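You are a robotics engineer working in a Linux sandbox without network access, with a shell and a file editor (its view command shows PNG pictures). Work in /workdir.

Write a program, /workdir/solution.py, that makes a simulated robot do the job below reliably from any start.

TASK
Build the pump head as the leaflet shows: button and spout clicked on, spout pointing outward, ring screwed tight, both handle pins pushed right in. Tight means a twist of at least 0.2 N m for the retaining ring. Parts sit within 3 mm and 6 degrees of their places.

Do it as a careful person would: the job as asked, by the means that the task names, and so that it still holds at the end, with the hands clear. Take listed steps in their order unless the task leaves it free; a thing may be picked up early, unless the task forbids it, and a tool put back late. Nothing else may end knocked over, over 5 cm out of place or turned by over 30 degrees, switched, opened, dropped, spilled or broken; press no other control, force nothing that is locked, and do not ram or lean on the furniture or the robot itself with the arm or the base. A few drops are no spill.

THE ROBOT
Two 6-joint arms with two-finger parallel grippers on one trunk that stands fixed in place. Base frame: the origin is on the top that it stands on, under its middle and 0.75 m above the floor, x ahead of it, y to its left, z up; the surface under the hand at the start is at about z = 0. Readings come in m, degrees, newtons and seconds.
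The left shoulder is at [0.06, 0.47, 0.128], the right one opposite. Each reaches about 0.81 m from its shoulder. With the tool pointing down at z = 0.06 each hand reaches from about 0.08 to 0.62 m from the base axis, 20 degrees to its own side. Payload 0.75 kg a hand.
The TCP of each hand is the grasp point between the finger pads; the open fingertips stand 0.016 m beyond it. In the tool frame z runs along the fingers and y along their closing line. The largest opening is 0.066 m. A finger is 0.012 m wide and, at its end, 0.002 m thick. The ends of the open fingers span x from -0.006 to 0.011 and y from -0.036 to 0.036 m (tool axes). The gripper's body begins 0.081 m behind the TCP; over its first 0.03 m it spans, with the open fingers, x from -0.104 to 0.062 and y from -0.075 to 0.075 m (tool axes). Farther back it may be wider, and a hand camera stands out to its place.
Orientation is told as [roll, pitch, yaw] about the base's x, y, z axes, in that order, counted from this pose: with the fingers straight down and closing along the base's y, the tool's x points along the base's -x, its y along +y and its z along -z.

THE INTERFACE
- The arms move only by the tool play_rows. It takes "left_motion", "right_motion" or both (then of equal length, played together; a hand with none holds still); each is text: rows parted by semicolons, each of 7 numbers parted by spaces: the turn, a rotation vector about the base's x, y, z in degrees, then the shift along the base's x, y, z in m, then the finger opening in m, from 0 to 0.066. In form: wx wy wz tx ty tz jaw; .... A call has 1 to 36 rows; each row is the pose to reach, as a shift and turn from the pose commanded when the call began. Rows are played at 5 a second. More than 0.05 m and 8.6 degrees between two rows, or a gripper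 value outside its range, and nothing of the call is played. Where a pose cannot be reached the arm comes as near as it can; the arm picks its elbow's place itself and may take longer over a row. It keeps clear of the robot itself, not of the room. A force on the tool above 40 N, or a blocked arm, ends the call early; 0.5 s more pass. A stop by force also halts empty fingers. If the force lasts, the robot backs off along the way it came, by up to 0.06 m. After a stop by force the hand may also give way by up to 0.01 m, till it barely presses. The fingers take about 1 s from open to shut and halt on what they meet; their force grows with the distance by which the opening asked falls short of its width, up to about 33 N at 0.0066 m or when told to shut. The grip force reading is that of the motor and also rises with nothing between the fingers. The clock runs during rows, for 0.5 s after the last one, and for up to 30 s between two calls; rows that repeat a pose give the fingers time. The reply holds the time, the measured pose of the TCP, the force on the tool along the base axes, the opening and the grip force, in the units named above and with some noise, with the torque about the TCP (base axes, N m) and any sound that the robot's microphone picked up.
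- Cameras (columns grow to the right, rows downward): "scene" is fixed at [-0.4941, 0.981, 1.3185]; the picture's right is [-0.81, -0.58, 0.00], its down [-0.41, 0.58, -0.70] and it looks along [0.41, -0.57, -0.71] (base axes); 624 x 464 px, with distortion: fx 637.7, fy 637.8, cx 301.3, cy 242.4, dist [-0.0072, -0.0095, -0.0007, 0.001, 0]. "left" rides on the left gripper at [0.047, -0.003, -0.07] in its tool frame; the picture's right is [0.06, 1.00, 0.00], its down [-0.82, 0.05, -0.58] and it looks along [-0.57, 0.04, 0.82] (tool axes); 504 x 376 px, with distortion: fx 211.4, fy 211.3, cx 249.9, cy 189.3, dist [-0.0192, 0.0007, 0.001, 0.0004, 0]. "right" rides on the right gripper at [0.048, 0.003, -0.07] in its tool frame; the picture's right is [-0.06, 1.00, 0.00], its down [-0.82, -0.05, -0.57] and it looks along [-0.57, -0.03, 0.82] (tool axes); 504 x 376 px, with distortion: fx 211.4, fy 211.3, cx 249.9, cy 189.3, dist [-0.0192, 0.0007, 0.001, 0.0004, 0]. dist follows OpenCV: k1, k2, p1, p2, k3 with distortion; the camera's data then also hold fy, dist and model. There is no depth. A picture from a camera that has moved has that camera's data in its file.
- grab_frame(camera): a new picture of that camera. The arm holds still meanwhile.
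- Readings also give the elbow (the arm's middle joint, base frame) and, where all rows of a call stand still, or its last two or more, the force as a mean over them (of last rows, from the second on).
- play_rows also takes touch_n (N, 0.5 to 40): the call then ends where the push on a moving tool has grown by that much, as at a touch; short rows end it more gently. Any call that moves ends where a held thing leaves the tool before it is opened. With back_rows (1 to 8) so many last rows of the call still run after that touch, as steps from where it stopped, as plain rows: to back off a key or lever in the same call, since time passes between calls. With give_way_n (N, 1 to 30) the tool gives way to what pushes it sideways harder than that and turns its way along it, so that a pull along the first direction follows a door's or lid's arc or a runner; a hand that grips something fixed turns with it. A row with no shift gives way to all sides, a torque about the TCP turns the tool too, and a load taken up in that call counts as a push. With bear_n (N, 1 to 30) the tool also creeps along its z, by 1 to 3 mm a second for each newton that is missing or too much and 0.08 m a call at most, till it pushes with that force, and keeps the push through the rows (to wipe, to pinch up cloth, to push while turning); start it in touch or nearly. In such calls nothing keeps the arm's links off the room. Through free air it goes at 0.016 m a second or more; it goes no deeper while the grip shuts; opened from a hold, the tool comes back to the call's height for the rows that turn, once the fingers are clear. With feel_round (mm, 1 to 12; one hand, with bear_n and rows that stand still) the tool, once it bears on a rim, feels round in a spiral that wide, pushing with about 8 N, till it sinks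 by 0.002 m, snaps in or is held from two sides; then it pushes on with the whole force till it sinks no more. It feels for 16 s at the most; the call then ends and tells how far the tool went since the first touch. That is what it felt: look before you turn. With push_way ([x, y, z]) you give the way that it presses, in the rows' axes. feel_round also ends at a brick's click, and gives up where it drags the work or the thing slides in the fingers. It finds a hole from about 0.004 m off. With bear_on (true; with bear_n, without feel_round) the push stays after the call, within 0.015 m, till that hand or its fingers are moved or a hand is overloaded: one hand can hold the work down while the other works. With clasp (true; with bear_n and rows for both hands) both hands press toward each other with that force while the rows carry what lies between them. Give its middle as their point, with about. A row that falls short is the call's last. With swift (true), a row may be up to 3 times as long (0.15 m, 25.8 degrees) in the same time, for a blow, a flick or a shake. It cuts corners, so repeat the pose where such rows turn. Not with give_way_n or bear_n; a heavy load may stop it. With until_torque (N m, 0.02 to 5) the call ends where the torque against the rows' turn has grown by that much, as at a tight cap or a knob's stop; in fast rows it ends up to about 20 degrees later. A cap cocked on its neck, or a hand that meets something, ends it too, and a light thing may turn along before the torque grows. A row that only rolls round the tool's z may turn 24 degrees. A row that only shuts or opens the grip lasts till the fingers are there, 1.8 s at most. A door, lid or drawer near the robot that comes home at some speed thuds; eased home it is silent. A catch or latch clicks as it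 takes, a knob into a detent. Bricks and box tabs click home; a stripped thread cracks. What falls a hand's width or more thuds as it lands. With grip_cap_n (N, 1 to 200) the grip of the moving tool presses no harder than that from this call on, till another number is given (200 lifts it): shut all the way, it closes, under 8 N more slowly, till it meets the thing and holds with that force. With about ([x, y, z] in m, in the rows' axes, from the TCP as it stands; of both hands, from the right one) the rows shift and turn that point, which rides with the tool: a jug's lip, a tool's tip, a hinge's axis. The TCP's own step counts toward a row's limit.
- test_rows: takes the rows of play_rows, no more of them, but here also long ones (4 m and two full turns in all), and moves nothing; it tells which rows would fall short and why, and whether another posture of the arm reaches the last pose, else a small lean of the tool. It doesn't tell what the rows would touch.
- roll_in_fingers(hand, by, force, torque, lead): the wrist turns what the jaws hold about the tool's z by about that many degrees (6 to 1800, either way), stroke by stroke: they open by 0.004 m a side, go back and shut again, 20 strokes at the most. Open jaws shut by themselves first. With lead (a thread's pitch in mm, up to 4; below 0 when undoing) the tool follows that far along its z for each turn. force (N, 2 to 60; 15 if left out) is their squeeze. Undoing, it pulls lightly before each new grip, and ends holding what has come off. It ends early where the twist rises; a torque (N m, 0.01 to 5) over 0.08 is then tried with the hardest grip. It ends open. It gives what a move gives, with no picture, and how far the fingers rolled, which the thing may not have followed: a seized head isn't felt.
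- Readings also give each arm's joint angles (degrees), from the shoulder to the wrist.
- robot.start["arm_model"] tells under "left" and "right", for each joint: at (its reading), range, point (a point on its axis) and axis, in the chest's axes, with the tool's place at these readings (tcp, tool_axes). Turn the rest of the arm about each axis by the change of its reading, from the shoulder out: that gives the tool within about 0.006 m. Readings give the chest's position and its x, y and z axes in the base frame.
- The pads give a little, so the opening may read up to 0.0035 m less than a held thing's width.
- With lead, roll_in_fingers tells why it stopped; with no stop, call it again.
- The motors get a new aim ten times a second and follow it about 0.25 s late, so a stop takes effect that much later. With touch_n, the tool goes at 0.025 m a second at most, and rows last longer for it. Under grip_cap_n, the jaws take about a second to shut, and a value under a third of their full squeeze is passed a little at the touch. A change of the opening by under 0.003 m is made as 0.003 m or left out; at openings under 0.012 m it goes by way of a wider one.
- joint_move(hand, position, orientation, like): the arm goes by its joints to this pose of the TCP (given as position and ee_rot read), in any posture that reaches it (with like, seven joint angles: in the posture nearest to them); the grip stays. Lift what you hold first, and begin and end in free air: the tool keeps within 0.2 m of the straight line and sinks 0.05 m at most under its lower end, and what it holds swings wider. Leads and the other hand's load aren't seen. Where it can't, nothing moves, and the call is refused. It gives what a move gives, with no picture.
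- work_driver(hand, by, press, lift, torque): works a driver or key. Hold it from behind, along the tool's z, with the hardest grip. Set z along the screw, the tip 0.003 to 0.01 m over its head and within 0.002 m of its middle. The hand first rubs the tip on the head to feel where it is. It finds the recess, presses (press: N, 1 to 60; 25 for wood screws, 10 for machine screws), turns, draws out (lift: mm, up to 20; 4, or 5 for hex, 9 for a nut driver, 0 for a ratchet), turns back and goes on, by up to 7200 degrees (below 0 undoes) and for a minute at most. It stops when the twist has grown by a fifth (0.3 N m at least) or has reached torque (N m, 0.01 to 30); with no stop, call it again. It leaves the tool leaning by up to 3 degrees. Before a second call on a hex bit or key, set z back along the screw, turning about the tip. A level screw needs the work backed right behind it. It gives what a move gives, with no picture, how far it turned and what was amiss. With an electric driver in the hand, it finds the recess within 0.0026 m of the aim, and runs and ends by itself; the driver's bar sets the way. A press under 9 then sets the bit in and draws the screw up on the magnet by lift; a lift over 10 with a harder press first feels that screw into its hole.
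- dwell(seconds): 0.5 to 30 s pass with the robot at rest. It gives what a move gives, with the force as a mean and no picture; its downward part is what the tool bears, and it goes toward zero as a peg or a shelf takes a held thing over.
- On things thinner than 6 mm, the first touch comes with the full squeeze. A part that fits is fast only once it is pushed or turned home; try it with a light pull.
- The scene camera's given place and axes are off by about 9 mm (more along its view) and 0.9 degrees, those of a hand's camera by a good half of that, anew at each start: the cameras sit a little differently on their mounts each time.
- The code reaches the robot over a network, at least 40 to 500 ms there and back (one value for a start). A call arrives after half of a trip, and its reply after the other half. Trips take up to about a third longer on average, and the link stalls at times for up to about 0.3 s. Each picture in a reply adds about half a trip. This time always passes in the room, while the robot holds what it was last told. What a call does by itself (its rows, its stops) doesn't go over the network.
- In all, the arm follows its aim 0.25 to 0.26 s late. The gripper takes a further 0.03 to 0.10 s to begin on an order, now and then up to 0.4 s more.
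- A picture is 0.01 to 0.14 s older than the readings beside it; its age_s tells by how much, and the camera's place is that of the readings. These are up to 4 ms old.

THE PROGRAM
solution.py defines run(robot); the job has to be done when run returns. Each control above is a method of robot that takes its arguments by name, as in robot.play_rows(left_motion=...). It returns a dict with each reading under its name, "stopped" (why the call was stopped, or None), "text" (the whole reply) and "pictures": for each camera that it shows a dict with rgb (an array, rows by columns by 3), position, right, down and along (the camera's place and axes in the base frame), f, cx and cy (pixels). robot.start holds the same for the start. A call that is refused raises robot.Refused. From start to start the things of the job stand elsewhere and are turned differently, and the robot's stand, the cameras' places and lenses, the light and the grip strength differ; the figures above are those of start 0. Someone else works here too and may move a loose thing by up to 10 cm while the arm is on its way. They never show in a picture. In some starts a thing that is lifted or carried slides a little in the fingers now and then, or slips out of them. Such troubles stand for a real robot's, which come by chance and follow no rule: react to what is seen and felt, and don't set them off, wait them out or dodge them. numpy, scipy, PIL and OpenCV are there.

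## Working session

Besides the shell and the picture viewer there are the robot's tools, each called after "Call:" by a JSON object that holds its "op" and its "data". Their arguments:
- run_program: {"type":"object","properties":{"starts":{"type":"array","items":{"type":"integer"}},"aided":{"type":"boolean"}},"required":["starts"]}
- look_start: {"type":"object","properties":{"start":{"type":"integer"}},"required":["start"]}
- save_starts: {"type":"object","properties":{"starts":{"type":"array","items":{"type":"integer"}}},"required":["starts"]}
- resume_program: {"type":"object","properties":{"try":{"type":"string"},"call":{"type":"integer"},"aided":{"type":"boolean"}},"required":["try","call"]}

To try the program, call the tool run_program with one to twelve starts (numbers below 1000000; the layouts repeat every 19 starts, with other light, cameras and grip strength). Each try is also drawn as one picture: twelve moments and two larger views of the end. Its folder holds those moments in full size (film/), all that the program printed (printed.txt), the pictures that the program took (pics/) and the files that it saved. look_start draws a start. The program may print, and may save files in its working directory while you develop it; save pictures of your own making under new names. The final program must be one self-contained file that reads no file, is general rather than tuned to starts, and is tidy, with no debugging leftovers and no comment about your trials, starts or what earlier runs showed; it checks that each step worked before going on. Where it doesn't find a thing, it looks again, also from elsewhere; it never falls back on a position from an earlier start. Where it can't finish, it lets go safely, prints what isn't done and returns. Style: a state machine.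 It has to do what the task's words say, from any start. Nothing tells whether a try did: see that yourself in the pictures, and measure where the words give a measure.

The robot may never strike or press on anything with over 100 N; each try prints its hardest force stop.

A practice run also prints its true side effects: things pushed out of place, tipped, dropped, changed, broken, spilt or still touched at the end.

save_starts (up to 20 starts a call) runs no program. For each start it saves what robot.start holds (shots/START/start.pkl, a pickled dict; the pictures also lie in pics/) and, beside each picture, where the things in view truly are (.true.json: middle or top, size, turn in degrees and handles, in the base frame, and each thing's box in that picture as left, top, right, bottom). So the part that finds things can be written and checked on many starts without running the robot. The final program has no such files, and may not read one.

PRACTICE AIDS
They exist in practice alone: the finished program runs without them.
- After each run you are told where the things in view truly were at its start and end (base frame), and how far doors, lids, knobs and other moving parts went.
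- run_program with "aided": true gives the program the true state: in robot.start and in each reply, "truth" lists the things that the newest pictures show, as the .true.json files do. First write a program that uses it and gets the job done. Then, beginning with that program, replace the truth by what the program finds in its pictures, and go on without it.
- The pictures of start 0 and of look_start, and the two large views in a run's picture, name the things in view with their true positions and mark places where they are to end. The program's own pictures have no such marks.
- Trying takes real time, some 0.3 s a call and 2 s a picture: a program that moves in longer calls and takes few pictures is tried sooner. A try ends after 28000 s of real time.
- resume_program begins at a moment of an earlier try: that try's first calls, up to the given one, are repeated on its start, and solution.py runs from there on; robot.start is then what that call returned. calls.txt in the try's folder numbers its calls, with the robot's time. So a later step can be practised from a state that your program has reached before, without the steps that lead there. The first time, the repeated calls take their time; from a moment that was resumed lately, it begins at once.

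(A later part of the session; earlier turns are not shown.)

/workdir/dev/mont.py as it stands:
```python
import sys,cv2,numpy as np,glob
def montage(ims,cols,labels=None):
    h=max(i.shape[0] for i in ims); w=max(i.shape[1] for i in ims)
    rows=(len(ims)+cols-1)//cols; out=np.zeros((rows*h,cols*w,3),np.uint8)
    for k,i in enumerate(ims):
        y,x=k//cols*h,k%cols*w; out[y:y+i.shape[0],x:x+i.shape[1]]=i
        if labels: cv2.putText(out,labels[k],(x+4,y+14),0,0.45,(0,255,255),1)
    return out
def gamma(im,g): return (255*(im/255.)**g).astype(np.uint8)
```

Call:
{"op": "run_program", "data": {"starts": [114,116,118,119,120,122,123,124,125,126]}}

```text
start 114: the program ran to its end; ended at 1336 s after 732 calls; force stops 0; side effects: none; picture: runs/051_start114/film.png
truly, at the start (base frame, m): pump housing middle [0.306, 0.055, 0.027], turned 120.0 degrees; air valve middle [0.263, 0.2, 0.025], turned -98.0 degrees; pump spring middle [0.101, -0.021, 0.017], turned 37.0 degrees; pump bellows middle [0.163, -0.34, 0.023], turned 129.0 degrees; carrying handle middle [0.314, -0.136, 0.008], turned 21.0 degrees; handle pin middle [0.316, 0.246, 0.016], turned 93.0 degrees; handle pin middle [0.316, 0.171, 0.016], turned 93.0 degrees; pump button middle [0.065, -0.188, 0.009], turned 158.0 degrees; retaining ring middle [0.267, -0.351, 0.01], turned 32.0 degrees; pouring spout middle [0.282, 0.349, 0.012], turned 70.0 degrees; leaflet middle [0.558, 0.028, 0.133], turned -95.0 degrees
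truly, at the end (base frame, m): pump housing middle [0.268, -0.003, 0.027], turned 91.0 degrees; carrying handle middle [0.235, -0.003, 0.036], turned 91.0 degrees; handle pin middle [0.267, 0.045, 0.035], turned -175.0 degrees; handle pin middle [0.268, -0.051, 0.035], turned 97.0 degrees; pump button middle [0.268, -0.002, 0.067], turned 66.0 degrees; retaining ring middle [0.268, -0.003, 0.056], turned -4.0 degrees; pouring spout middle [0.353, -0.002, 0.037], turned 89.0 degrees; bezel ring middle [0.319, 0.59, 0.006], turned -90.0 degrees; push button middle [0.224, 0.636, 0.008], turned -90.0 degrees; bezel ring middle [0.319, 0.675, 0.006], turned -90.0 degrees
check: the handle is not in its seat
The pump head is built.

start 116: the program ran to its end; ended at 1222 s after 694 calls; force stops 0; side effects: none; picture: runs/051_start116/film.png
truly, at the start (base frame, m): pump housing middle [0.272, 0.025, 0.027], turned 107.0 degrees; air valve middle [0.453, -0.009, 0.017], turned 157.0 degrees; pump spring middle [0.405, -0.001, 0.017], turned -123.0 degrees; pump bellows middle [0.451, -0.103, 0.023], turned -85.0 degrees; carrying handle middle [0.326, -0.176, 0.008], turned -87.0 degrees; handle pin middle [0.366, 0.246, 0.016], turned 93.0 degrees; handle pin middle [0.366, 0.171, 0.016], turned 93.0 degrees; pump button middle [0.125, -0.08, 0.009], turned 162.0 degrees; retaining ring middle [0.301, -0.355, 0.01], turned 133.0 degrees; pouring spout middle [0.316, 0.365, 0.007], turned -5.0 degrees; leaflet middle [0.611, 0.04, 0.133], turned -90.0 degrees
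truly, at the end (base frame, m): pump housing middle [0.248, -0.006, 0.027], turned 89.0 degrees; carrying handle middle [0.214, -0.005, 0.036], turned 89.0 degrees; handle pin middle [0.248, 0.042, 0.035], turned -176.0 degrees; handle pin middle [0.247, -0.053, 0.035], turned 92.0 degrees; pump button middle [0.247, -0.007, 0.067], turned 19.0 degrees; retaining ring middle [0.247, -0.006, 0.056], turned -150.0 degrees; pouring spout middle [0.332, -0.008, 0.037], turned 87.0 degrees
The pump head is built.

start 118: the program ran to its end; ended at 1255 s after 673 calls; force stops 0; side effects: none; picture: runs/051_start118/film.png
truly, at the start (base frame, m): pump housing middle [0.251, 0.019, 0.027], turned -162.0 degrees; air valve middle [0.448, 0.151, 0.017], turned 93.0 degrees; pump spring middle [0.443, 0.255, 0.017], turned -100.0 degrees; pump bellows middle [0.189, -0.279, 0.023], turned 105.0 degrees; carrying handle middle [0.376, -0.186, 0.008], turned 180.0 degrees; handle pin middle [0.366, 0.246, 0.016], turned 93.0 degrees; handle pin middle [0.366, 0.171, 0.016], turned 93.0 degrees; pump button middle [0.148, -0.152, 0.009], turned 45.0 degrees; retaining ring middle [0.289, -0.298, 0.01], turned 61.0 degrees; pouring spout middle [0.224, 0.321, 0.007], turned 3.0 degrees; leaflet middle [0.607, -0.027, 0.133], turned -93.0 degrees
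truly, at the end (base frame, m): pump housing middle [0.245, 0.021, 0.027], turned 91.0 degrees; carrying handle middle [0.211, 0.021, 0.036], turned 91.0 degrees; handle pin middle [0.244, 0.069, 0.035], turned -84.0 degrees; handle pin middle [0.245, -0.027, 0.035], turned 95.0 degrees; pump button middle [0.245, 0.021, 0.067], turned 176.0 degrees; retaining ring middle [0.244, 0.021, 0.056], turned -168.0 degrees; pouring spout middle [0.329, 0.022, 0.037], turned 91.0 degrees; bezel ring middle [0.369, 0.59, 0.006], turned -90.0 degrees; push button middle [0.274, 0.636, 0.008], turned -90.0 degrees; bezel ring middle [0.369, 0.675, 0.006], turned -90.0 degrees
The pump head is built.

start 119: the program ran to its end; ended at 1174 s after 652 calls; force stops 0; side effects: none; picture: runs/051_start119/film.png
truly, at the start (base frame, m): pump housing middle [0.292, 0.025, 0.027], turned -88.0 degrees; air valve middle [0.31, 0.197, 0.025], turned 168.0 degrees; pump spring middle [0.461, 0.116, 0.017], turned -16.0 degrees; pump bellows middle [0.088, -0.059, 0.023], turned -172.0 degrees; carrying handle middle [0.437, -0.142, 0.008], turned -163.0 degrees; handle pin middle [0.366, 0.296, 0.016], turned 93.0 degrees; handle pin middle [0.366, 0.221, 0.016], turned 93.0 degrees; pump button middle [0.291, -0.125, 0.009], turned 19.0 degrees; retaining ring middle [0.286, -0.253, 0.01], turned -111.0 degrees; pouring spout middle [0.325, 0.393, 0.012], turned 41.0 degrees; leaflet middle [0.613, 0.156, 0.133], turned -85.0 degrees
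truly, at the end (base frame, m): pump housing middle [0.273, 0.018, 0.027], turned -92.0 degrees; carrying handle middle [0.306, 0.018, 0.036], turned -92.0 degrees; handle pin middle [0.275, 0.067, 0.035], turned -88.0 degrees; handle pin middle [0.272, -0.029, 0.035], turned 89.0 degrees; pump button middle [0.273, 0.018, 0.067], turned 34.0 degrees; retaining ring middle [0.273, 0.018, 0.056], turned -52.0 degrees; pouring spout middle [0.188, 0.021, 0.037], turned -92.0 degrees; leaflet middle [0.613, 0.156, 0.133], turned -85.0 degrees
relay: the bellows is not where it was
The pump head is built.

start 120: the program ran to its end; ended at 1342 s after 718 calls; force stops 0; side effects: none; picture: runs/051_start120/film.png
truly, at the start (base frame, m): pump housing middle [0.376, 0.036, 0.027], turned -5.0 degrees; air valve middle [0.111, 0.112, 0.017], turned -156.0 degrees; pump spring middle [0.3, 0.281, 0.025], turned 97.0 degrees; pump bellows middle [0.164, 0.023, 0.023], turned 50.0 degrees; carrying handle middle [0.376, -0.203, 0.008], turned -15.0 degrees; handle pin middle [0.366, 0.246, 0.016], turned 93.0 degrees; handle pin middle [0.366, 0.171, 0.016], turned 93.0 degrees; pump button middle [0.129, -0.142, 0.009], turned -94.0 degrees; retaining ring middle [0.452, -0.372, 0.01], turned -126.0 degrees; pouring spout middle [0.302, 0.347, 0.012], turned 119.0 degrees; leaflet middle [0.605, 0.008, 0.133], turned -93.0 degrees
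truly, at the end (base frame, m): pump housing middle [0.272, -0.005, 0.027], turned 89.0 degrees; carrying handle middle [0.238, -0.005, 0.036], turned 88.0 degrees; handle pin middle [0.273, 0.042, 0.035], turned -88.0 degrees; pump button middle [0.271, -0.005, 0.067], turned -130.0 degrees; retaining ring middle [0.271, -0.005, 0.056], turned 97.0 degrees; pouring spout middle [0.356, -0.007, 0.037], turned 89.0 degrees; bezel ring middle [0.369, 0.59, 0.006], turned -90.0 degrees; push button middle [0.274, 0.636, 0.008], turned -90.0 degrees; bezel ring middle [0.369, 0.675, 0.006], turned -90.0 degrees
The pump head is built.

start 122: the program ran to its end; ended at 1279 s after 667 calls; force stops 0; side effects: none; picture: runs/051_start122/film.png
truly, at the start (base frame, m): pump housing middle [0.174, -0.013, 0.027], turned -75.0 degrees; air valve middle [0.321, -0.116, 0.017], turned -165.0 degrees; pump spring middle [0.267, 0.091, 0.017], turned -73.0 degrees; pump bellows middle [0.353, 0.015, 0.023], turned -76.0 degrees; carrying handle middle [0.363, -0.315, 0.008], turned 34.0 degrees; handle pin middle [0.266, 0.246, 0.016], turned 93.0 degrees; handle pin middle [0.266, 0.171, 0.016], turned 93.0 degrees; pump button middle [0.25, -0.155, 0.009], turned 173.0 degrees; retaining ring middle [0.209, -0.311, 0.01], turned 26.0 degrees; pouring spout middle [0.182, 0.279, 0.015], turned 151.0 degrees; leaflet middle [0.521, 0.03, 0.133], turned -92.0 degrees
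truly, at the end (base frame, m): pump housing middle [0.248, 0.003, 0.027], turned -90.0 degrees; carrying handle middle [0.281, 0.003, 0.036], turned -90.0 degrees; handle pin middle [0.248, -0.045, 0.035], turned 94.0 degrees; handle pin middle [0.248, 0.051, 0.035], turned -85.0 degrees; pump button middle [0.248, 0.003, 0.067], turned -170.0 degrees; retaining ring middle [0.248, 0.003, 0.056], turned 180.0 degrees; pouring spout middle [0.163, 0.002, 0.037], turned -89.0 degrees
The pump head is built.

start 123: the program ran to its end; ended at 1567 s after 805 calls; force stops 0; side effects: none; picture: runs/051_start123/film.png
truly, at the start (base frame, m): pump housing middle [0.177, -0.059, 0.027], turned -173.0 degrees; air valve middle [0.357, -0.011, 0.017], turned 129.0 degrees; pump spring middle [0.132, 0.054, 0.017], turned -16.0 degrees; pump bellows middle [0.013, -0.114, 0.023], turned -140.0 degrees; carrying handle middle [0.081, 0.17, 0.008], turned -117.0 degrees; handle pin middle [0.084, -0.296, 0.016], turned -87.0 degrees; handle pin middle [0.084, -0.221, 0.016], turned -87.0 degrees; pump button middle [0.035, 0.29, 0.009], turned -173.0 degrees; retaining ring middle [0.183, 0.303, 0.01], turned 17.0 degrees; pouring spout middle [0.223, -0.314, 0.007], turned -91.0 degrees
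truly, at the end (base frame, m): pump housing middle [0.25, -0.001, 0.027], turned -90.0 degrees; carrying handle middle [0.284, -0.001, 0.036], turned -90.0 degrees; handle pin middle [0.251, -0.049, 0.035], turned 97.0 degrees; handle pin middle [0.25, 0.047, 0.035], turned -84.0 degrees; pump button middle [0.251, -0.001, 0.067], turned -24.0 degrees; retaining ring middle [0.251, -0.001, 0.056], turned 56.0 degrees; pouring spout middle [0.166, -0.002, 0.037], turned -89.0 degrees
insert: the housing is not where it was
fetch: the fingers closed to 16.3 mm on the spout
The pump head is built.

start 124: the program ran to its end; ended at 1395 s after 684 calls; force stops 0; side effects: none; picture: runs/051_start124/film.png
truly, at the start (base frame, m): pump housing middle [0.188, 0.054, 0.027], turned -115.0 degrees; air valve middle [0.386, 0.086, 0.017], turned -131.0 degrees; pump spring middle [0.315, 0.077, 0.017], turned 114.0 degrees; pump bellows middle [0.354, -0.077, 0.023], turned 27.0 degrees; carrying handle middle [0.446, -0.249, 0.008], turned -111.0 degrees; handle pin middle [0.316, 0.296, 0.016], turned 93.0 degrees; handle pin middle [0.316, 0.221, 0.016], turned 93.0 degrees; pump button middle [0.183, -0.138, 0.009], turned 160.0 degrees; retaining ring middle [0.262, -0.362, 0.01], turned 68.0 degrees; pouring spout middle [0.246, 0.35, 0.028], turned -90.0 degrees; leaflet middle [0.557, 0.164, 0.133], turned -84.0 degrees
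truly, at the end (base frame, m): pump housing middle [0.25, 0.002, 0.027], turned 90.0 degrees; carrying handle middle [0.217, 0.003, 0.036], turned 90.0 degrees; handle pin middle [0.25, 0.05, 0.035], turned -176.0 degrees; handle pin middle [0.25, -0.045, 0.035], turned 95.0 degrees; pump button middle [0.25, 0.002, 0.067], turned 80.0 degrees; retaining ring middle [0.25, 0.002, 0.056], turned 49.0 degrees; pouring spout middle [0.335, 0.002, 0.037], turned 89.0 degrees; bezel ring middle [0.319, 0.64, 0.006], turned -90.0 degrees; push button middle [0.224, 0.686, 0.008], turned -90.0 degrees; bezel ring middle [0.319, 0.725, 0.006], turned -90.0 degrees; leaflet middle [0.557, 0.164, 0.133], turned -84.0 degrees
The pump head is built.

start 125: the program ran to its end; ended at 1271 s after 711 calls; force stops 0; side effects: none; picture: runs/051_start125/film.png
truly, at the start (base frame, m): pump housing middle [0.274, 0.076, 0.027], turned -8.0 degrees; air valve middle [0.414, 0.157, 0.017], turned 23.0 degrees; pump spring middle [0.423, 0.256, 0.017], turned 21.0 degrees; pump bellows middle [0.292, -0.104, 0.023], turned 163.0 degrees; carrying handle middle [0.371, -0.233, 0.008], turned 5.0 degrees; handle pin middle [0.316, 0.296, 0.016], turned 93.0 degrees; handle pin middle [0.316, 0.221, 0.016], turned 93.0 degrees; pump button middle [0.153, -0.019, 0.009], turned -3.0 degrees; retaining ring middle [0.111, -0.215, 0.01], turned -166.0 degrees; pouring spout middle [0.164, 0.327, 0.007], turned -130.0 degrees; leaflet middle [0.563, 0.018, 0.133], turned -90.0 degrees
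truly, at the end (base frame, m): pump housing middle [0.266, -0.002, 0.027], turned 90.0 degrees; carrying handle middle [0.233, -0.002, 0.036], turned 89.0 degrees; handle pin middle [0.266, 0.045, 0.035], turned -86.0 degrees; handle pin middle [0.265, -0.05, 0.035], turned 98.0 degrees; pump button middle [0.265, -0.003, 0.067], turned -107.0 degrees; retaining ring middle [0.266, -0.002, 0.056], turned 9.0 degrees; pouring spout middle [0.351, -0.003, 0.037], turned 90.0 degrees; bezel ring middle [0.319, 0.64, 0.006], turned -90.0 degrees; push button middle [0.224, 0.686, 0.008], turned -90.0 degrees; bezel ring middle [0.319, 0.725, 0.006], turned -90.0 degrees
The pump head is built.

start 126: the program ran to its end; ended at 1582 s after 752 calls; force stops 0; side effects: none; picture: runs/051_start126/film.png
truly, at the start (base frame, m): pump housing middle [0.211, 0.026, 0.027], turned -138.0 degrees; air valve middle [0.168, 0.318, 0.017], turned -34.0 degrees; pump spring middle [0.168, 0.236, 0.017], turned 49.0 degrees; pump bellows middle [0.413, 0.118, 0.023], turned 147.0 degrees; carrying handle middle [0.46, -0.224, 0.008], turned 78.0 degrees; handle pin middle [0.366, 0.296, 0.016], turned 93.0 degrees; handle pin middle [0.366, 0.221, 0.016], turned 93.0 degrees; pump button middle [0.231, -0.268, 0.009], turned 103.0 degrees; retaining ring middle [0.339, -0.297, 0.01], turned -79.0 degrees; pouring spout middle [0.34, 0.374, 0.015], turned -72.0 degrees; leaflet middle [0.616, 0.092, 0.133], turned -87.0 degrees
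truly, at the end (base frame, m): pump housing middle [0.267, -0.002, 0.027], turned 89.0 degrees; carrying handle middle [0.233, -0.002, 0.036], turned 89.0 degrees; handle pin middle [0.267, 0.046, 0.035], turned -86.0 degrees; handle pin middle [0.266, -0.05, 0.035], turned 93.0 degrees; pump button middle [0.266, -0.002, 0.067], turned -138.0 degrees; retaining ring middle [0.266, -0.002, 0.056], turned 127.0 degrees; pouring spout middle [0.351, -0.003, 0.037], turned 91.0 degrees; bezel ring middle [0.369, 0.64, 0.006], turned -90.0 degrees; push button middle [0.274, 0.686, 0.008], turned -90.0 degrees; bezel ring middle [0.369, 0.725, 0.006], turned -90.0 degrees
The pump head is built.
```

View /workdir/runs/051_start120/film.png

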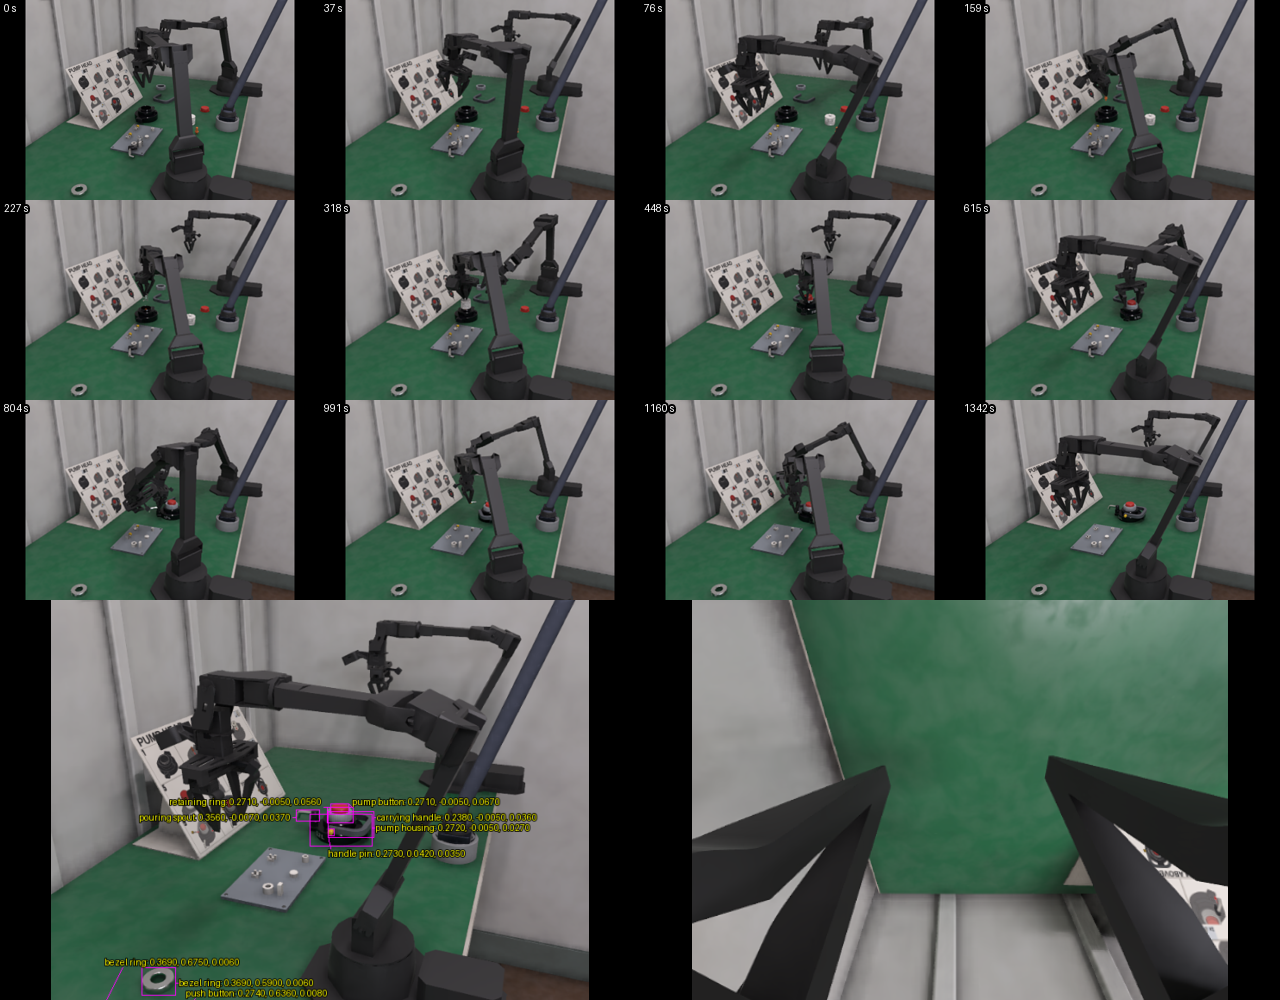

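```bash
cd /workdir; ls runs/051_start120 runs/051_start120/film; ls runs/051_start120/pics | wc -l; tail -5 runs/051_start120/calls.txt | cut -c1-300; cat runs/051_start120/printed.txt; cat dev/fq.py
```

```text
runs/051_start120:
calls.txt
film
film.png
pics
printed.txt
solution.py

runs/051_start120/film:
00_0s.png
01_37s.png
02_76s.png
03_159s.png
04_227s.png
05_318s.png
06_448s.png
07_615s.png
08_804s.png
09_991s.png
10_1160s.png
11_1342s.png
438
714 1332.5 s play_rows
715 1332.6 s grab_frame
716 1336.1 s play_rows
717 1338.9 s play_rows
718 1341.8 s play_rows
The pump head is built.
"final-run pictures by call numbers, cropped: fq.py RUN a b [camera] [step] [x0 y0 x1 y1]"
import sys,glob,os,cv2,numpy as np
from mont import *
run,a,b=sys.argv[1],int(sys.argv[2]),int(sys.argv[3]); cam=sys.argv[4] if len(sys.argv)>4 else ''; step=int(sys.argv[5]) if len(sys.argv)>5 else 1
box=list(map(int,sys.argv[6:10])) or [0,0,504,376]
g=[int(l.split()[0]) for l in open(f'/workdir/runs/{run}/calls.txt') if 'grab' in l]
p=sorted((int(os.path.basename(f).split('_')[0]),f) for f in glob.glob(f'/workdir/runs/{run}/pics/*.png'))[3:]
sel=[(n,f) for n,(_,f) in zip(g,p) if a<=n<=b and cam.strip('-') in os.path.basename(f)][::step]
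z=max(1,round(380/(box[2]-box[0])))
ims=[cv2.resize(gamma(cv2.imread(f),0.7)[box[1]:box[3],box[0]:box[2]],None,fx=z,fy=z,interpolation=cv2.INTER_CUBIC) for n,f in sel]
m=montage(ims,min(len(ims),1600//ims[0].shape[1]),[f'{n} {os.path.basename(f)}' for n,f in sel]); cv2.imwrite('/workdir/v/fp.png',m); print(len(ims),m.shape)
```

```bash
cd /workdir/dev; export OMP_NUM_THREADS=1 OPENBLAS_NUM_THREADS=1 PYTHONPATH=.:$PYTHONPATH; cat > endpics.py <<'E'
"last 4 pictures of each final-file run, cropped about the red button: endpics.py RUNPREFIX out"
import sys,glob,os,cv2,numpy as np
from mont import *
ims=[];names=[]
for d in sys.argv[2:]:
    p=sorted((int(os.path.basename(f).split('_')[0]),f) for f in glob.glob(f'/workdir/runs/{d}/pics/*.png'))[-4:]
    for _,f in p:
        im=cv2.imread(f); b,g,r=cv2.split(im.astype(int)); m=(r>1.8*g)&(r>1.8*b)&(r>60)
        n,lab,st,c=cv2.connectedComponentsWithStats(m.astype(np.uint8))
        k=1+np.argmax(st[1:,4]) if n>1 else 0
        x,y=c[k].astype(int) if n>1 else (250,190)
        pad=cv2.copyMakeBorder(im,120,120,120,120,cv2.BORDER_CONSTANT)
        ims.append(cv2.resize(gamma(pad[y+120-60:y+120+90,x+120-95:x+120+95],0.6),None,fx=2,fy=2,interpolation=cv2.INTER_CUBIC)); names.append(d[-3:])
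m=montage(ims,4,names); cv2.imwrite(sys.argv[1],m); print(m.shape)
E
python3 endpics.py ../v/e1.png 051_start114 051_start116 051_start118 051_start119 051_start120; python3 endpics.py ../v/e2.png 051_start122 051_start123 051_start124 051_start125 051_start126
```

```text
(1500, 1520, 3)
(1500, 1520, 3)
```

View /workdir/v/e1.png

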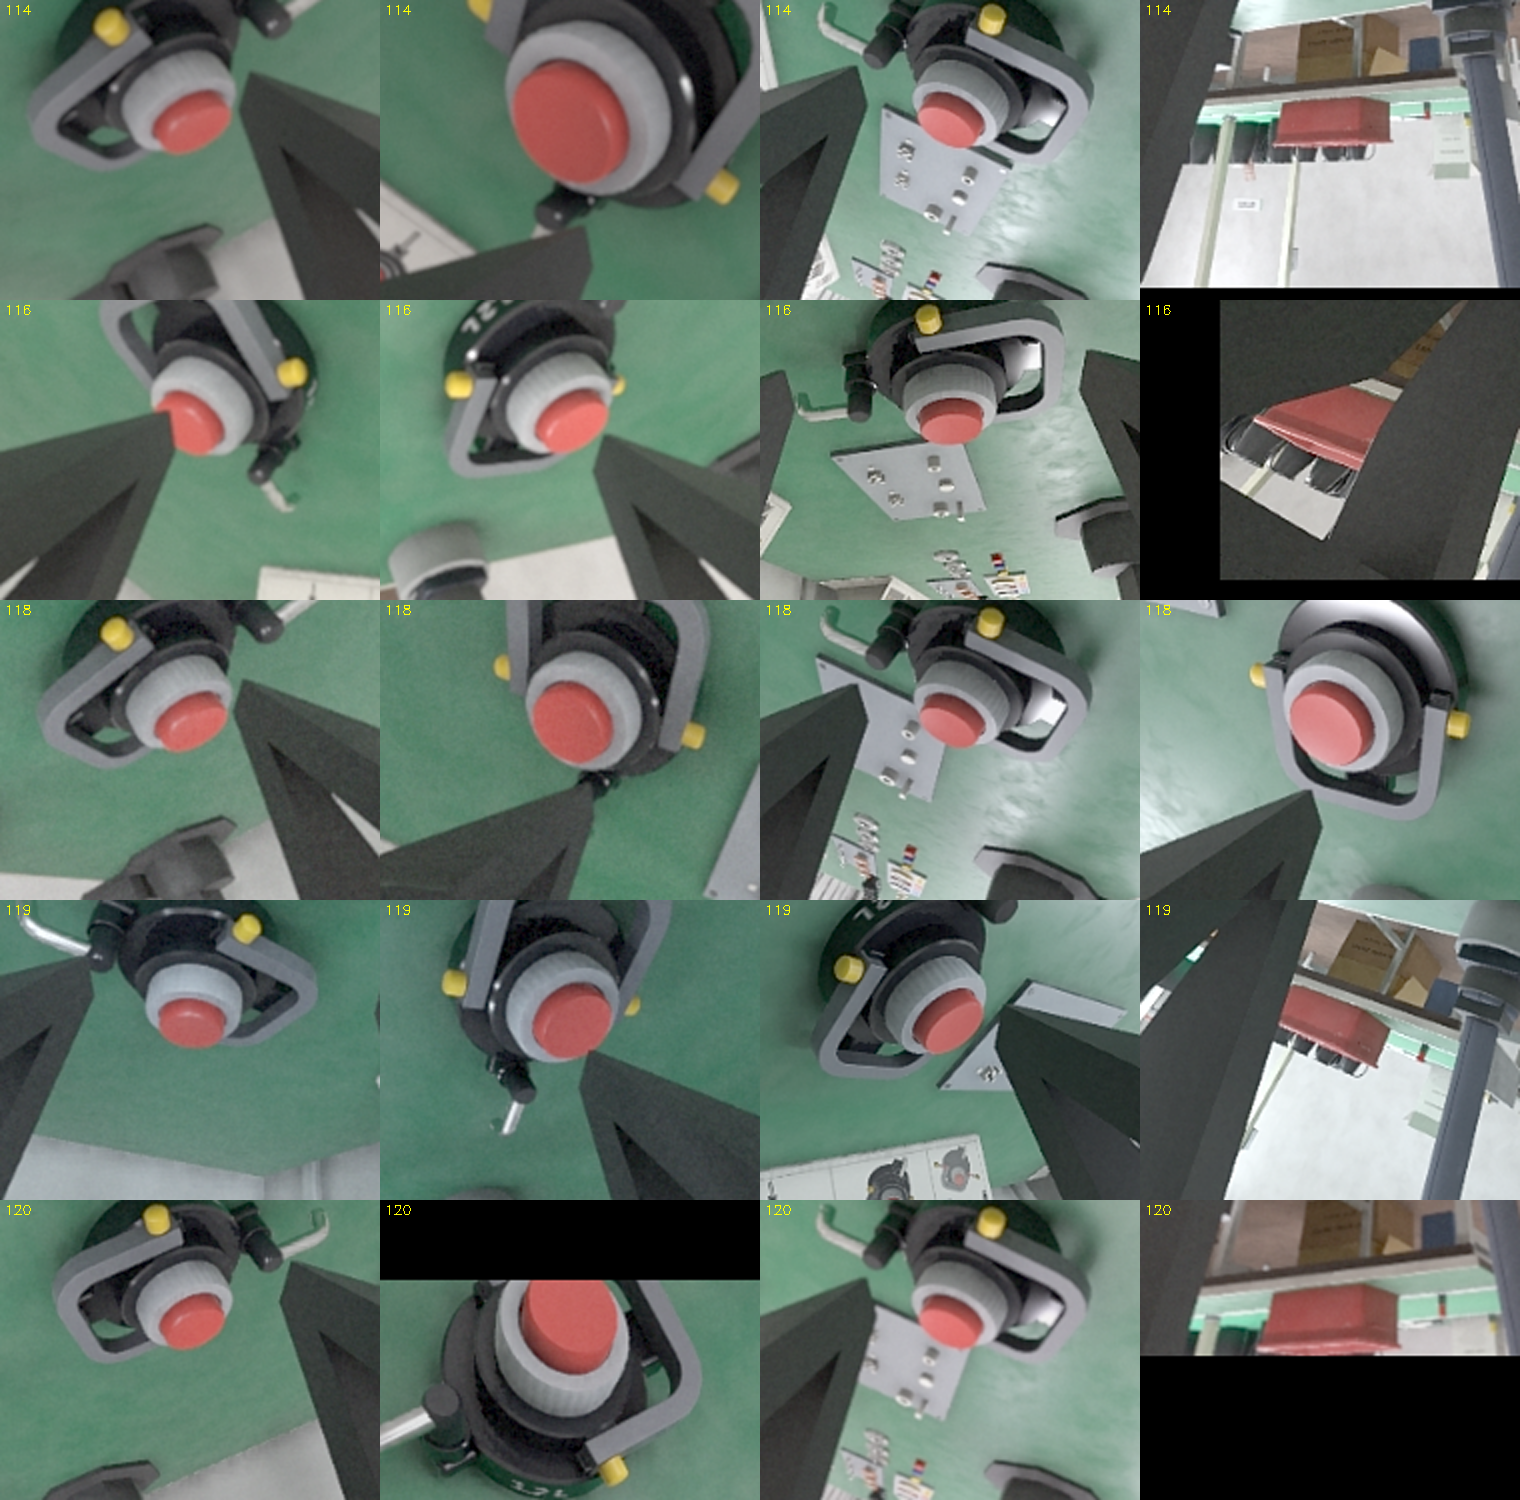

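View /workdir/v/e2.png

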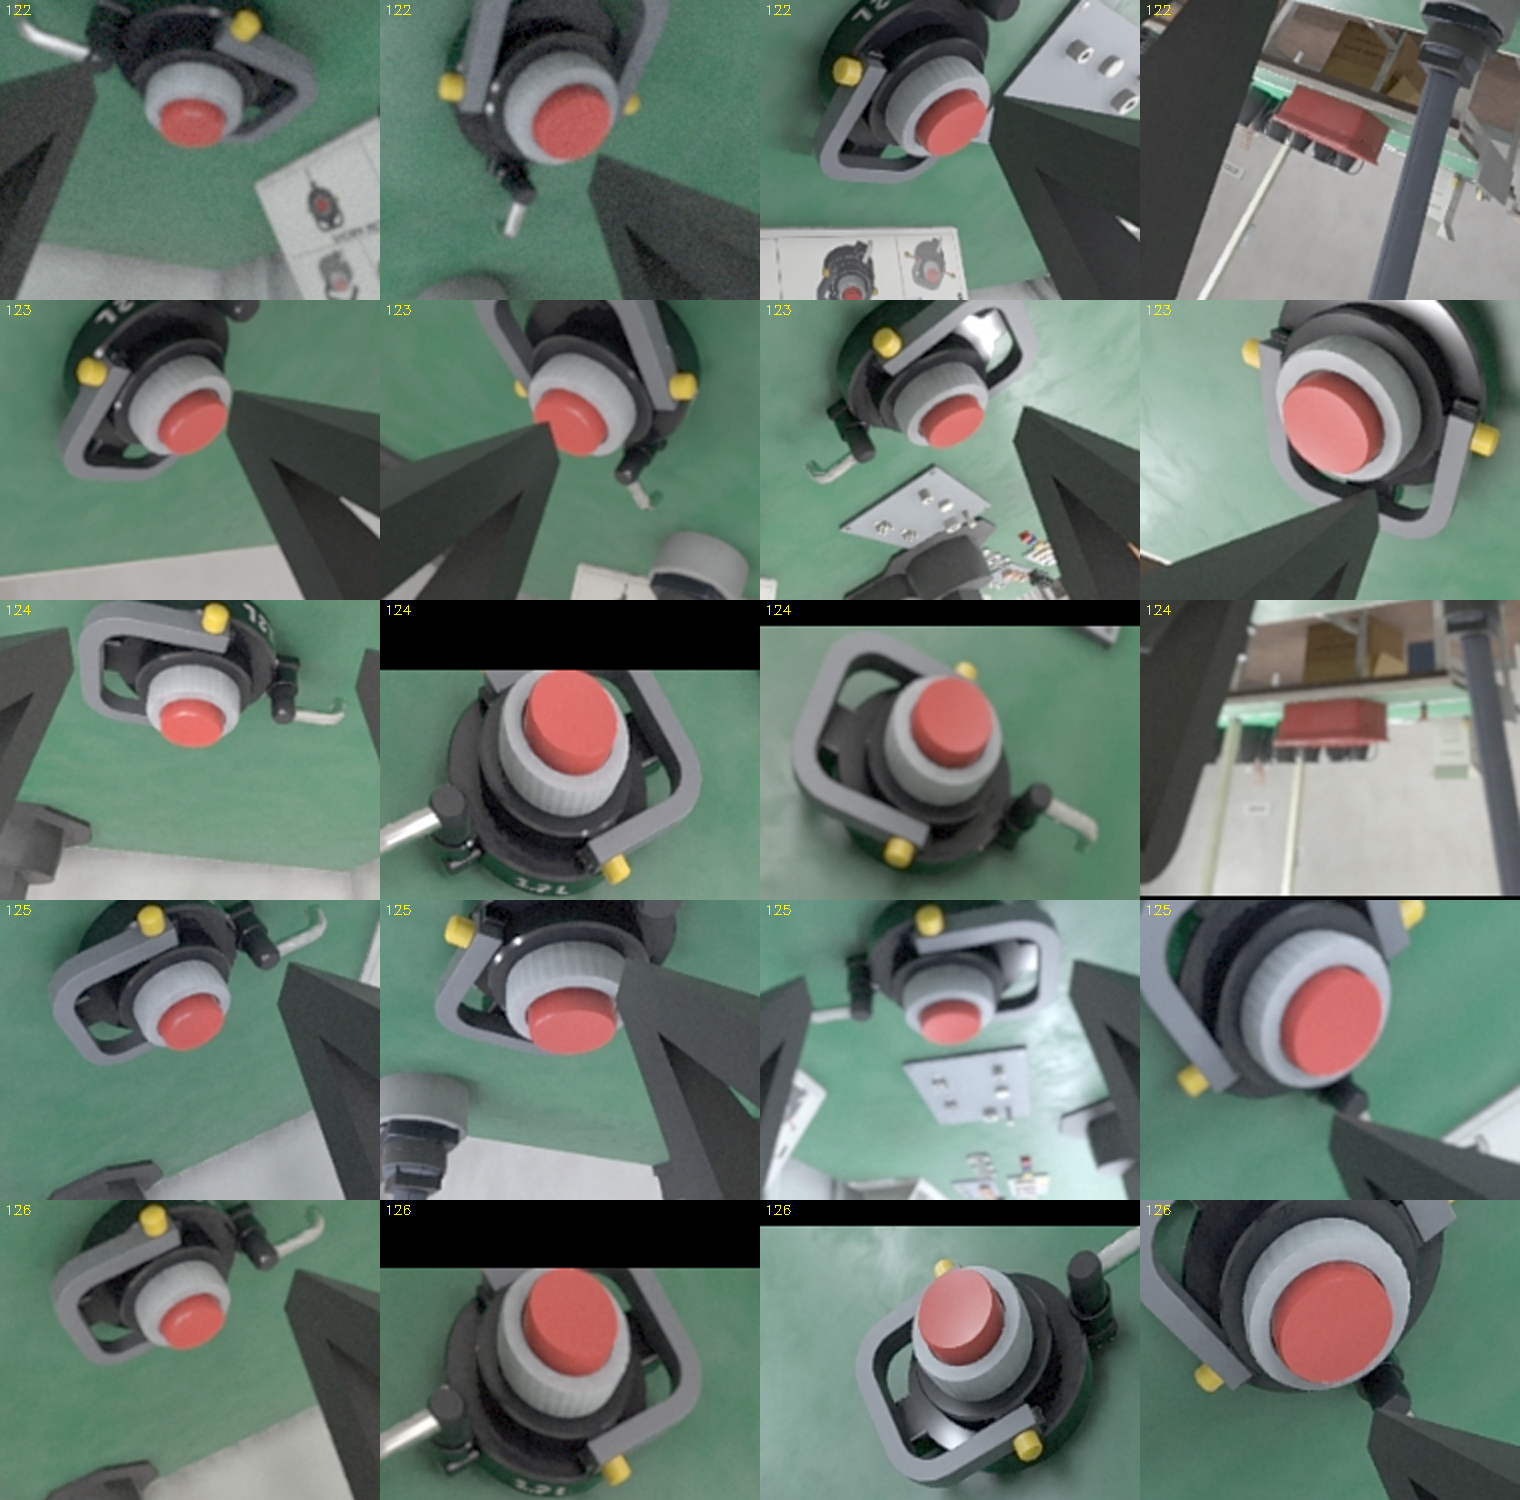

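```bash
cd /workdir/dev; export OMP_NUM_THREADS=1 OPENBLAS_NUM_THREADS=1 PYTHONPATH=.:$PYTHONPATH; grep -v "play_rows\|grab_frame" ../runs/051_start114/calls.txt | head -20; python3 fq.py 051_start114 440 570 - 2 100 40 400 300; cat runner.py | head -120; cat sol_dev.py
```

```text
1 1.9 s joint_move
2 3.6 s joint_move
490 895.9 s joint_move
491 896.8 s joint_move
23 (1300, 1500, 3)
"Dev only: runs the state machine with a checkpoint before each state and a log in log.txt."
from exp import *
import traceback
def tr(robot,name):
    return ' '.join('(%d %d %d y%d t%d)'%(*np.round(np.array(c)/MM),y,t) for c,y,t,_ in true(robot,name))
LAST={}
def instrument(job,log):
    def wrap(name,after):
        f=getattr(Job,name)
        def g(self,*a,**k):
            try: r=f(self,*a,**k)
            except Trouble as e: log('   ',name,'!!',e,after(self,a,None)); raise
            log('   ',name,after(self,a,r)); return r
        setattr(Job,name,g)
    sh,fi,im=core.shown,core.find,core.improve
    def shown(t,sights):
        LAST['shown']='sc %s paint %.2f'%(np.array([s.score for s in sights if s.weight]),np.mean(paint_marks(sights)+[0])); return sh(t,sights)
    def find(*a):
        r=fi(*a); LAST['find']=r.score if r else -1; return r
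    def improve(sights,*a):
        r=im(sights,*a); LAST['scores']=np.array([s.score for s in sights if s.weight]); return r
    core.shown,core.find,core.improve=shown,find,improve
    def pic(b,views,name):
        if PICS[0]: snap(b,views,'p%04d_%s'%(b.robot.n,name),2)
    def fitlog(b,a,r):
        t=a[0]
        if t.lost: snap(b,a[1],'lost%04d_%s'%(b.robot.n,t.kind),2)
        return '%s %s at %s yaw %d true %s'%(t.kind,LAST.pop('shown',''),(t.centre()/MM).round(),heading(t.value[:3,0]),tr(b.robot,NAME.get(t.kind,t.kind)))
    wrap('fit',fitlog)
    def watchlog(b,a,r):
        if r: pic(b,r,'watch')
        return '%d %s sc %s true %s | %s'%(b.robot.n,b.off(a[0].load,b.option.seat).round(1) if a[0].load else '',LAST.get('scores'),tr(b.robot,NAME[b.part.kind]),tr(b.robot,'housing'))
    wrap('watch',watchlog)
    wrap('take',lambda b,a,r:'%s %s w %.1f z %s held %s'%(a[0].name,a[1].kind,a[0].opening,a[0].pose()[:3,2],(gap(a[0].held,a[2].held)/UNITS).round(1) if a[0].load else ''))
    def mlog(b,a,r):
        t=a[0]; snap(b,a[1],'m%04d_%s'%(b.robot.n,t.kind),2); off=min((b.off(t,s) for s in FITS[t.kind].seats),key=lambda o:np.linalg.norm(o[:3]))
        return '%s off %s %s true %s | %s'%(t.kind,off.round(1),LAST.pop('shown',''),tr(b.robot,NAME[t.kind]),tr(b.robot,'housing'))
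    wrap('measure',mlog)
    wrap('locate',lambda b,a,r:'%s lost %s sc %.2f at %s z %s true %s'%(a[0].kind,a[0].lost,LAST['find'],(a[0].centre()/MM).round(),a[0].value[:3,2],tr(b.robot,NAME.get(a[0].kind,a[0].kind))))
    wrap('press_home',lambda b,a,r:'%s'%r)
    wrap('screw_stroke',lambda b,a,r:'%s'%r)
PICS=[0]
def traced(state,log):
    def f():
        try: return state()
        except Trouble: raise
        except Exception: log('CRASH',traceback.format_exc()); print('CRASH'); raise
    f.__name__=state.__name__; return f
def go(robot,run=None,tag=None,until=None,pics=0,before=None):
    robot=Spy(robot); f=open('log.txt','w'); PICS[0]=pics
    def log(*a): print(*a,file=f,flush=True)
    job=restore(robot,f'{run}_start{here()}',tag) if run else Job(robot); instrument(job,log)
    state=getattr(job,tag.split('_',1)[1]) if run else job.survey
    if before: state=before(job) or state
    real=sys.stdout
    class Tee:
        def write(s,x): real.write(x); f.write(x); f.flush()
        def flush(s): pass
    sys.stdout=Tee()
    try:
        while state:
            name=state.__name__
            if name!='choose': log('==',robot.n,'t',robot.last.get('clock'),name,job.steps[:1]); save(job,f'{robot.n}_{name}')
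            if until and until(job,name): break
            state=job.advance(traced(state,log))
    except Exception: log(traceback.format_exc()); print(traceback.format_exc()[-400:])
    sys.stdout=real
def dropping(plan,seed=0):
    "dev hook: lets each listed kind fall once near the pump; plan = {kind: (least, most) mm from the place over its seat}"
    rng=np.random.default_rng(seed); real=Job.insert; plan=dict(plan)
    def insert(self):
        k=self.part.kind
        if k not in plan: return real(self)
        r=rng.uniform(*plan.pop(k)); a=rng.uniform(0,2*np.pi); arm=self.option.arm; self.park(arm.other)
        for _ in range(8):
            M=shift(r*np.cos(a),r*np.sin(a))@self.pump.value@self.option.above; a+=0.8
            if arm.joints(M) is not None: break
        self.travel(arm,M); t=arm.drop(); arm.fingers(OPEN); print('DROP',k,round(r),file=open('drops.txt','a'))
        raise Lost(t)
    Job.insert=insert
import os,sys; sys.path.insert(0,'/workdir/dev')
from runner import go
def run(robot): go(robot)
```

View /workdir/v/fp.png

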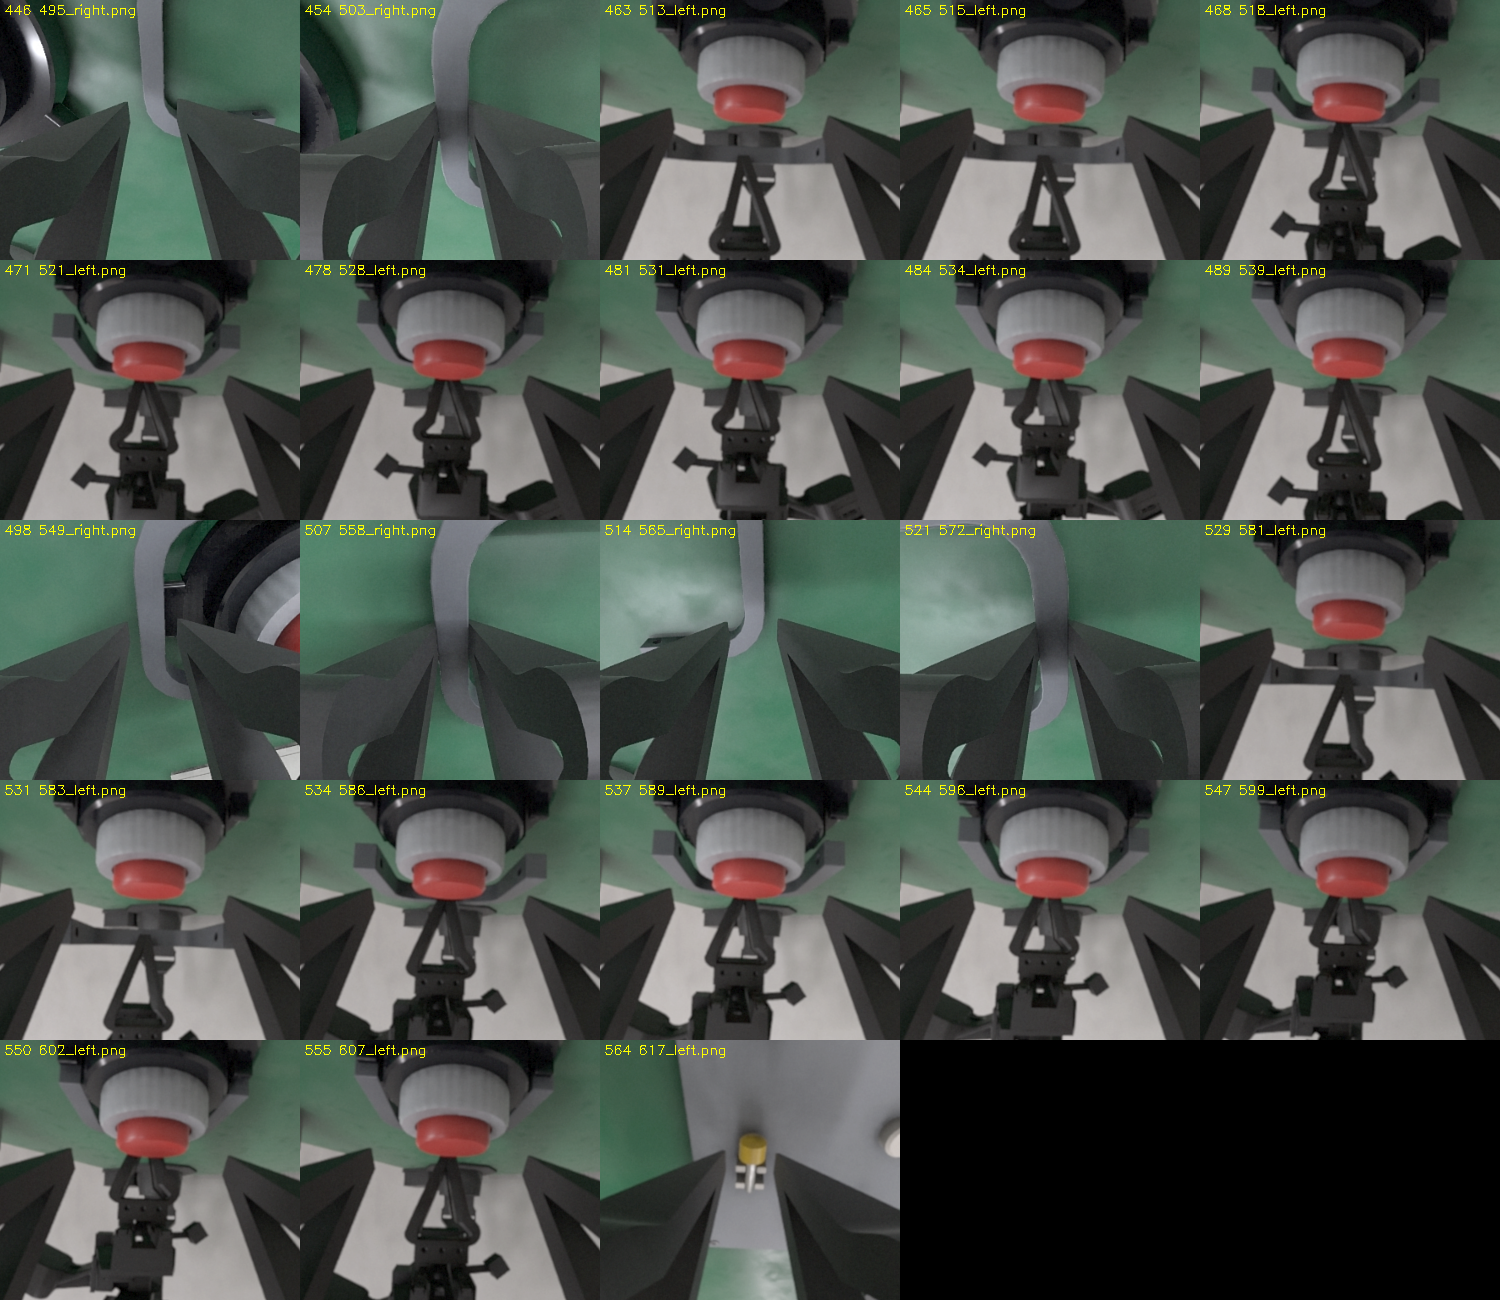

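```bash
cd /workdir/dev; export OMP_NUM_THREADS=1 OPENBLAS_NUM_THREADS=1 PYTHONPATH=.:$PYTHONPATH; cat exp.py | head -70; cat rp.py | head -40; ls ../runs/050_start111/*.pkl | head -40 | xargs -n1 basename | tr '\n' ' '
```

```text
"Dev only: checkpoints and reports for experiments."
import sys,time,io,os,glob; from core import *; from spy import *; import core
GALL={(n,k,i,j):g for n,D in (('F',FITTING),('P',SHIFTING)) for k,fs in D.items() for i,f in enumerate(fs) for j,g in enumerate(f)}; GID={id(g):k for k,g in GALL.items()}
def grip(k):
    if k[0]=='grip': return GALL.get(k[1]) or GALL[k[1][:2]+(0,0)]
    for key,g in GALL.items():
        if key[:2]==k[1] and np.allclose(g.site,k[2],atol=1e-6) and np.allclose(g.held,k[3],atol=1e-6): return g
    g=Grip(k[2],k[4],0); g.held=k[3]; g.tool=g.site@inverse(g.held); return g
class P(pickle.Pickler):
    def persistent_id(s,o): return 'robot' if isinstance(o,Spy) else 'world' if o is WORLD else 'shape' if isinstance(o,Shape) else ('G',GID[id(o)][:2],o.site,o.held,o.width) if id(o) in GID else None
class U(pickle.Unpickler):
    def persistent_load(s,k): return s.robot if k=='robot' else WORLD if k=='world' else None if k=='shape' else grip(k)
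    def find_class(s,m,n): return TOP[0] if m=='core' and n in('Fitter','Watch','Hands','Bench','Job') else super().find_class(m,n)
TOP=[[c for c in vars(core).values() if isinstance(c,type) and issubclass(c,Bench)][-1]]
def save(b,tag):
    with open(f'state_{tag}.pkl','wb') as f: P(f).dump((b.robot.n,b))
    open("marks.txt","a").write(f"{tag} {b.robot.n}\n")
def restore(robot,run,tag):
    u=U(open(f'/workdir/runs/{run}/state_{tag}.pkl','rb')); u.robot=robot; n,b=u.load()
    if robot: robot.n=n
    for t in b.things+list(b.fitted): t.shape=SHAPES[t.kind]
    for o,new in [(t,Thing(t.kind)) for t in b.things+list(b.fitted)]:
        for k,v in vars(new).items():
            if not hasattr(o,k): setattr(o,k,v)
    b.reshape()
    return b
def true(robot,name):
    return [(t['centre'],t['yaw'],t['tilt'],t['foot_top_z']) for t in robot.truth or [] if name in t['name']]
def snap(b,views,name,z=2):
    from lay import draw
    items=[(t.shape,t.value) for t in b.things if not t.lost or t is getattr(b,'part',0) or t is b.pump]
    def hands(v): return [(sh,a.pose()@shift(y=sd*a.opening/2)) for a in b.arms if a.name!=v.eye.name for sd,sh in FINGERS.items()]
    cv2.imwrite(f'{name}.png',np.hstack([draw(v,items+hands(v),z) for v in (views if isinstance(views,(list,tuple)) else [views])]))
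def rel(robot,name):
    a=true(robot,name); h=true(robot,'housing')
    return (((np.array(a[0][0][:2])-h[0][0][:2])/MM).round().tolist(), a[0][2], a[0][3]) if a and h else (a,h)
NAME=dict(valve='valve',spring='spring',bellows='bellows',button='pump button',ring='retaining',spout='spout',handle='carrying',pin='pin')
def sounds(r): return [l for l in r['text'].split('\n') if not l.startswith(('left_','right_','chest','clock','left joints','right joints'))]
def here(): return os.getcwd().split('start')[-1]
"Dev only: offline replay of recorded pictures against a checkpointed job."
from exp import *
import functools
@functools.lru_cache(2)
def allcalls(run): return {n:(name,k,r) for n,name,k,r in calls(run)}
def marks(run): return [(int(l.split()[1]),l.split()[0]) for l in open(f'/workdir/runs/{run}/marks.txt')]
class Fake:
    class Refused(Exception): pass
    def __init__(s): s.pics={}; s.truth=None; s.n=0
    def grab_frame(s,camera): return s.pics[camera]
def state(run,tag):
    "job, and an iterator that plays the state's calls and yields at each picture"
    fake=Fake(); job=restore(fake,run,tag); C=allcalls(run); n0=fake.n
    n1=min([n for n,_ in marks(run) if n>n0]+[max(C)])
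    def play():
        for n in range(n0+1,n1+1):
            name,k,r=C[n]; fake.n=n
            if r.get('truth'): fake.truth=r['truth']
            if name=='grab_frame': fake.pics[k['camera']]=r; yield n,next(a for a in job.arms if a.name==k['camera'])
            elif 'left_position' in r:
                for a in job.arms: a.read(r)
    return job,play()
def tags(run,what): return [t for n,t in marks(run) if t.split('_',1)[1] in what]
calls.pkl state_0_survey.pkl state_126_check.pkl state_128_arrange.pkl state_128_fetch.pkl state_143_fetch.pkl state_143_insert.pkl state_173_check.pkl state_175_arrange.pkl state_175_fetch.pkl state_190_fetch.pkl state_190_insert.pkl state_216_check.pkl state_218_arrange.pkl state_218_fetch.pkl state_232_fetch.pkl state_232_insert.pkl state_254_check.pkl state_256_screw.pkl state_282_screw.pkl state_306_screw.pkl state_331_arrange.pkl state_349_fetch.pkl state_360_recover.pkl state_365_arrange.pkl state_365_fetch.pkl state_374_fetch.pkl state_393_fetch.pkl state_393_insert.pkl state_431_check.pkl state_433_arrange.pkl state_455_fetch.pkl state_470_fetch.pkl state_470_insert.pkl state_48_arrange.pkl state_48_fetch.pkl state_526_check.pkl state_528_arrange.pkl state_528_fetch.pkl state_542_fetch.pkl 
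```

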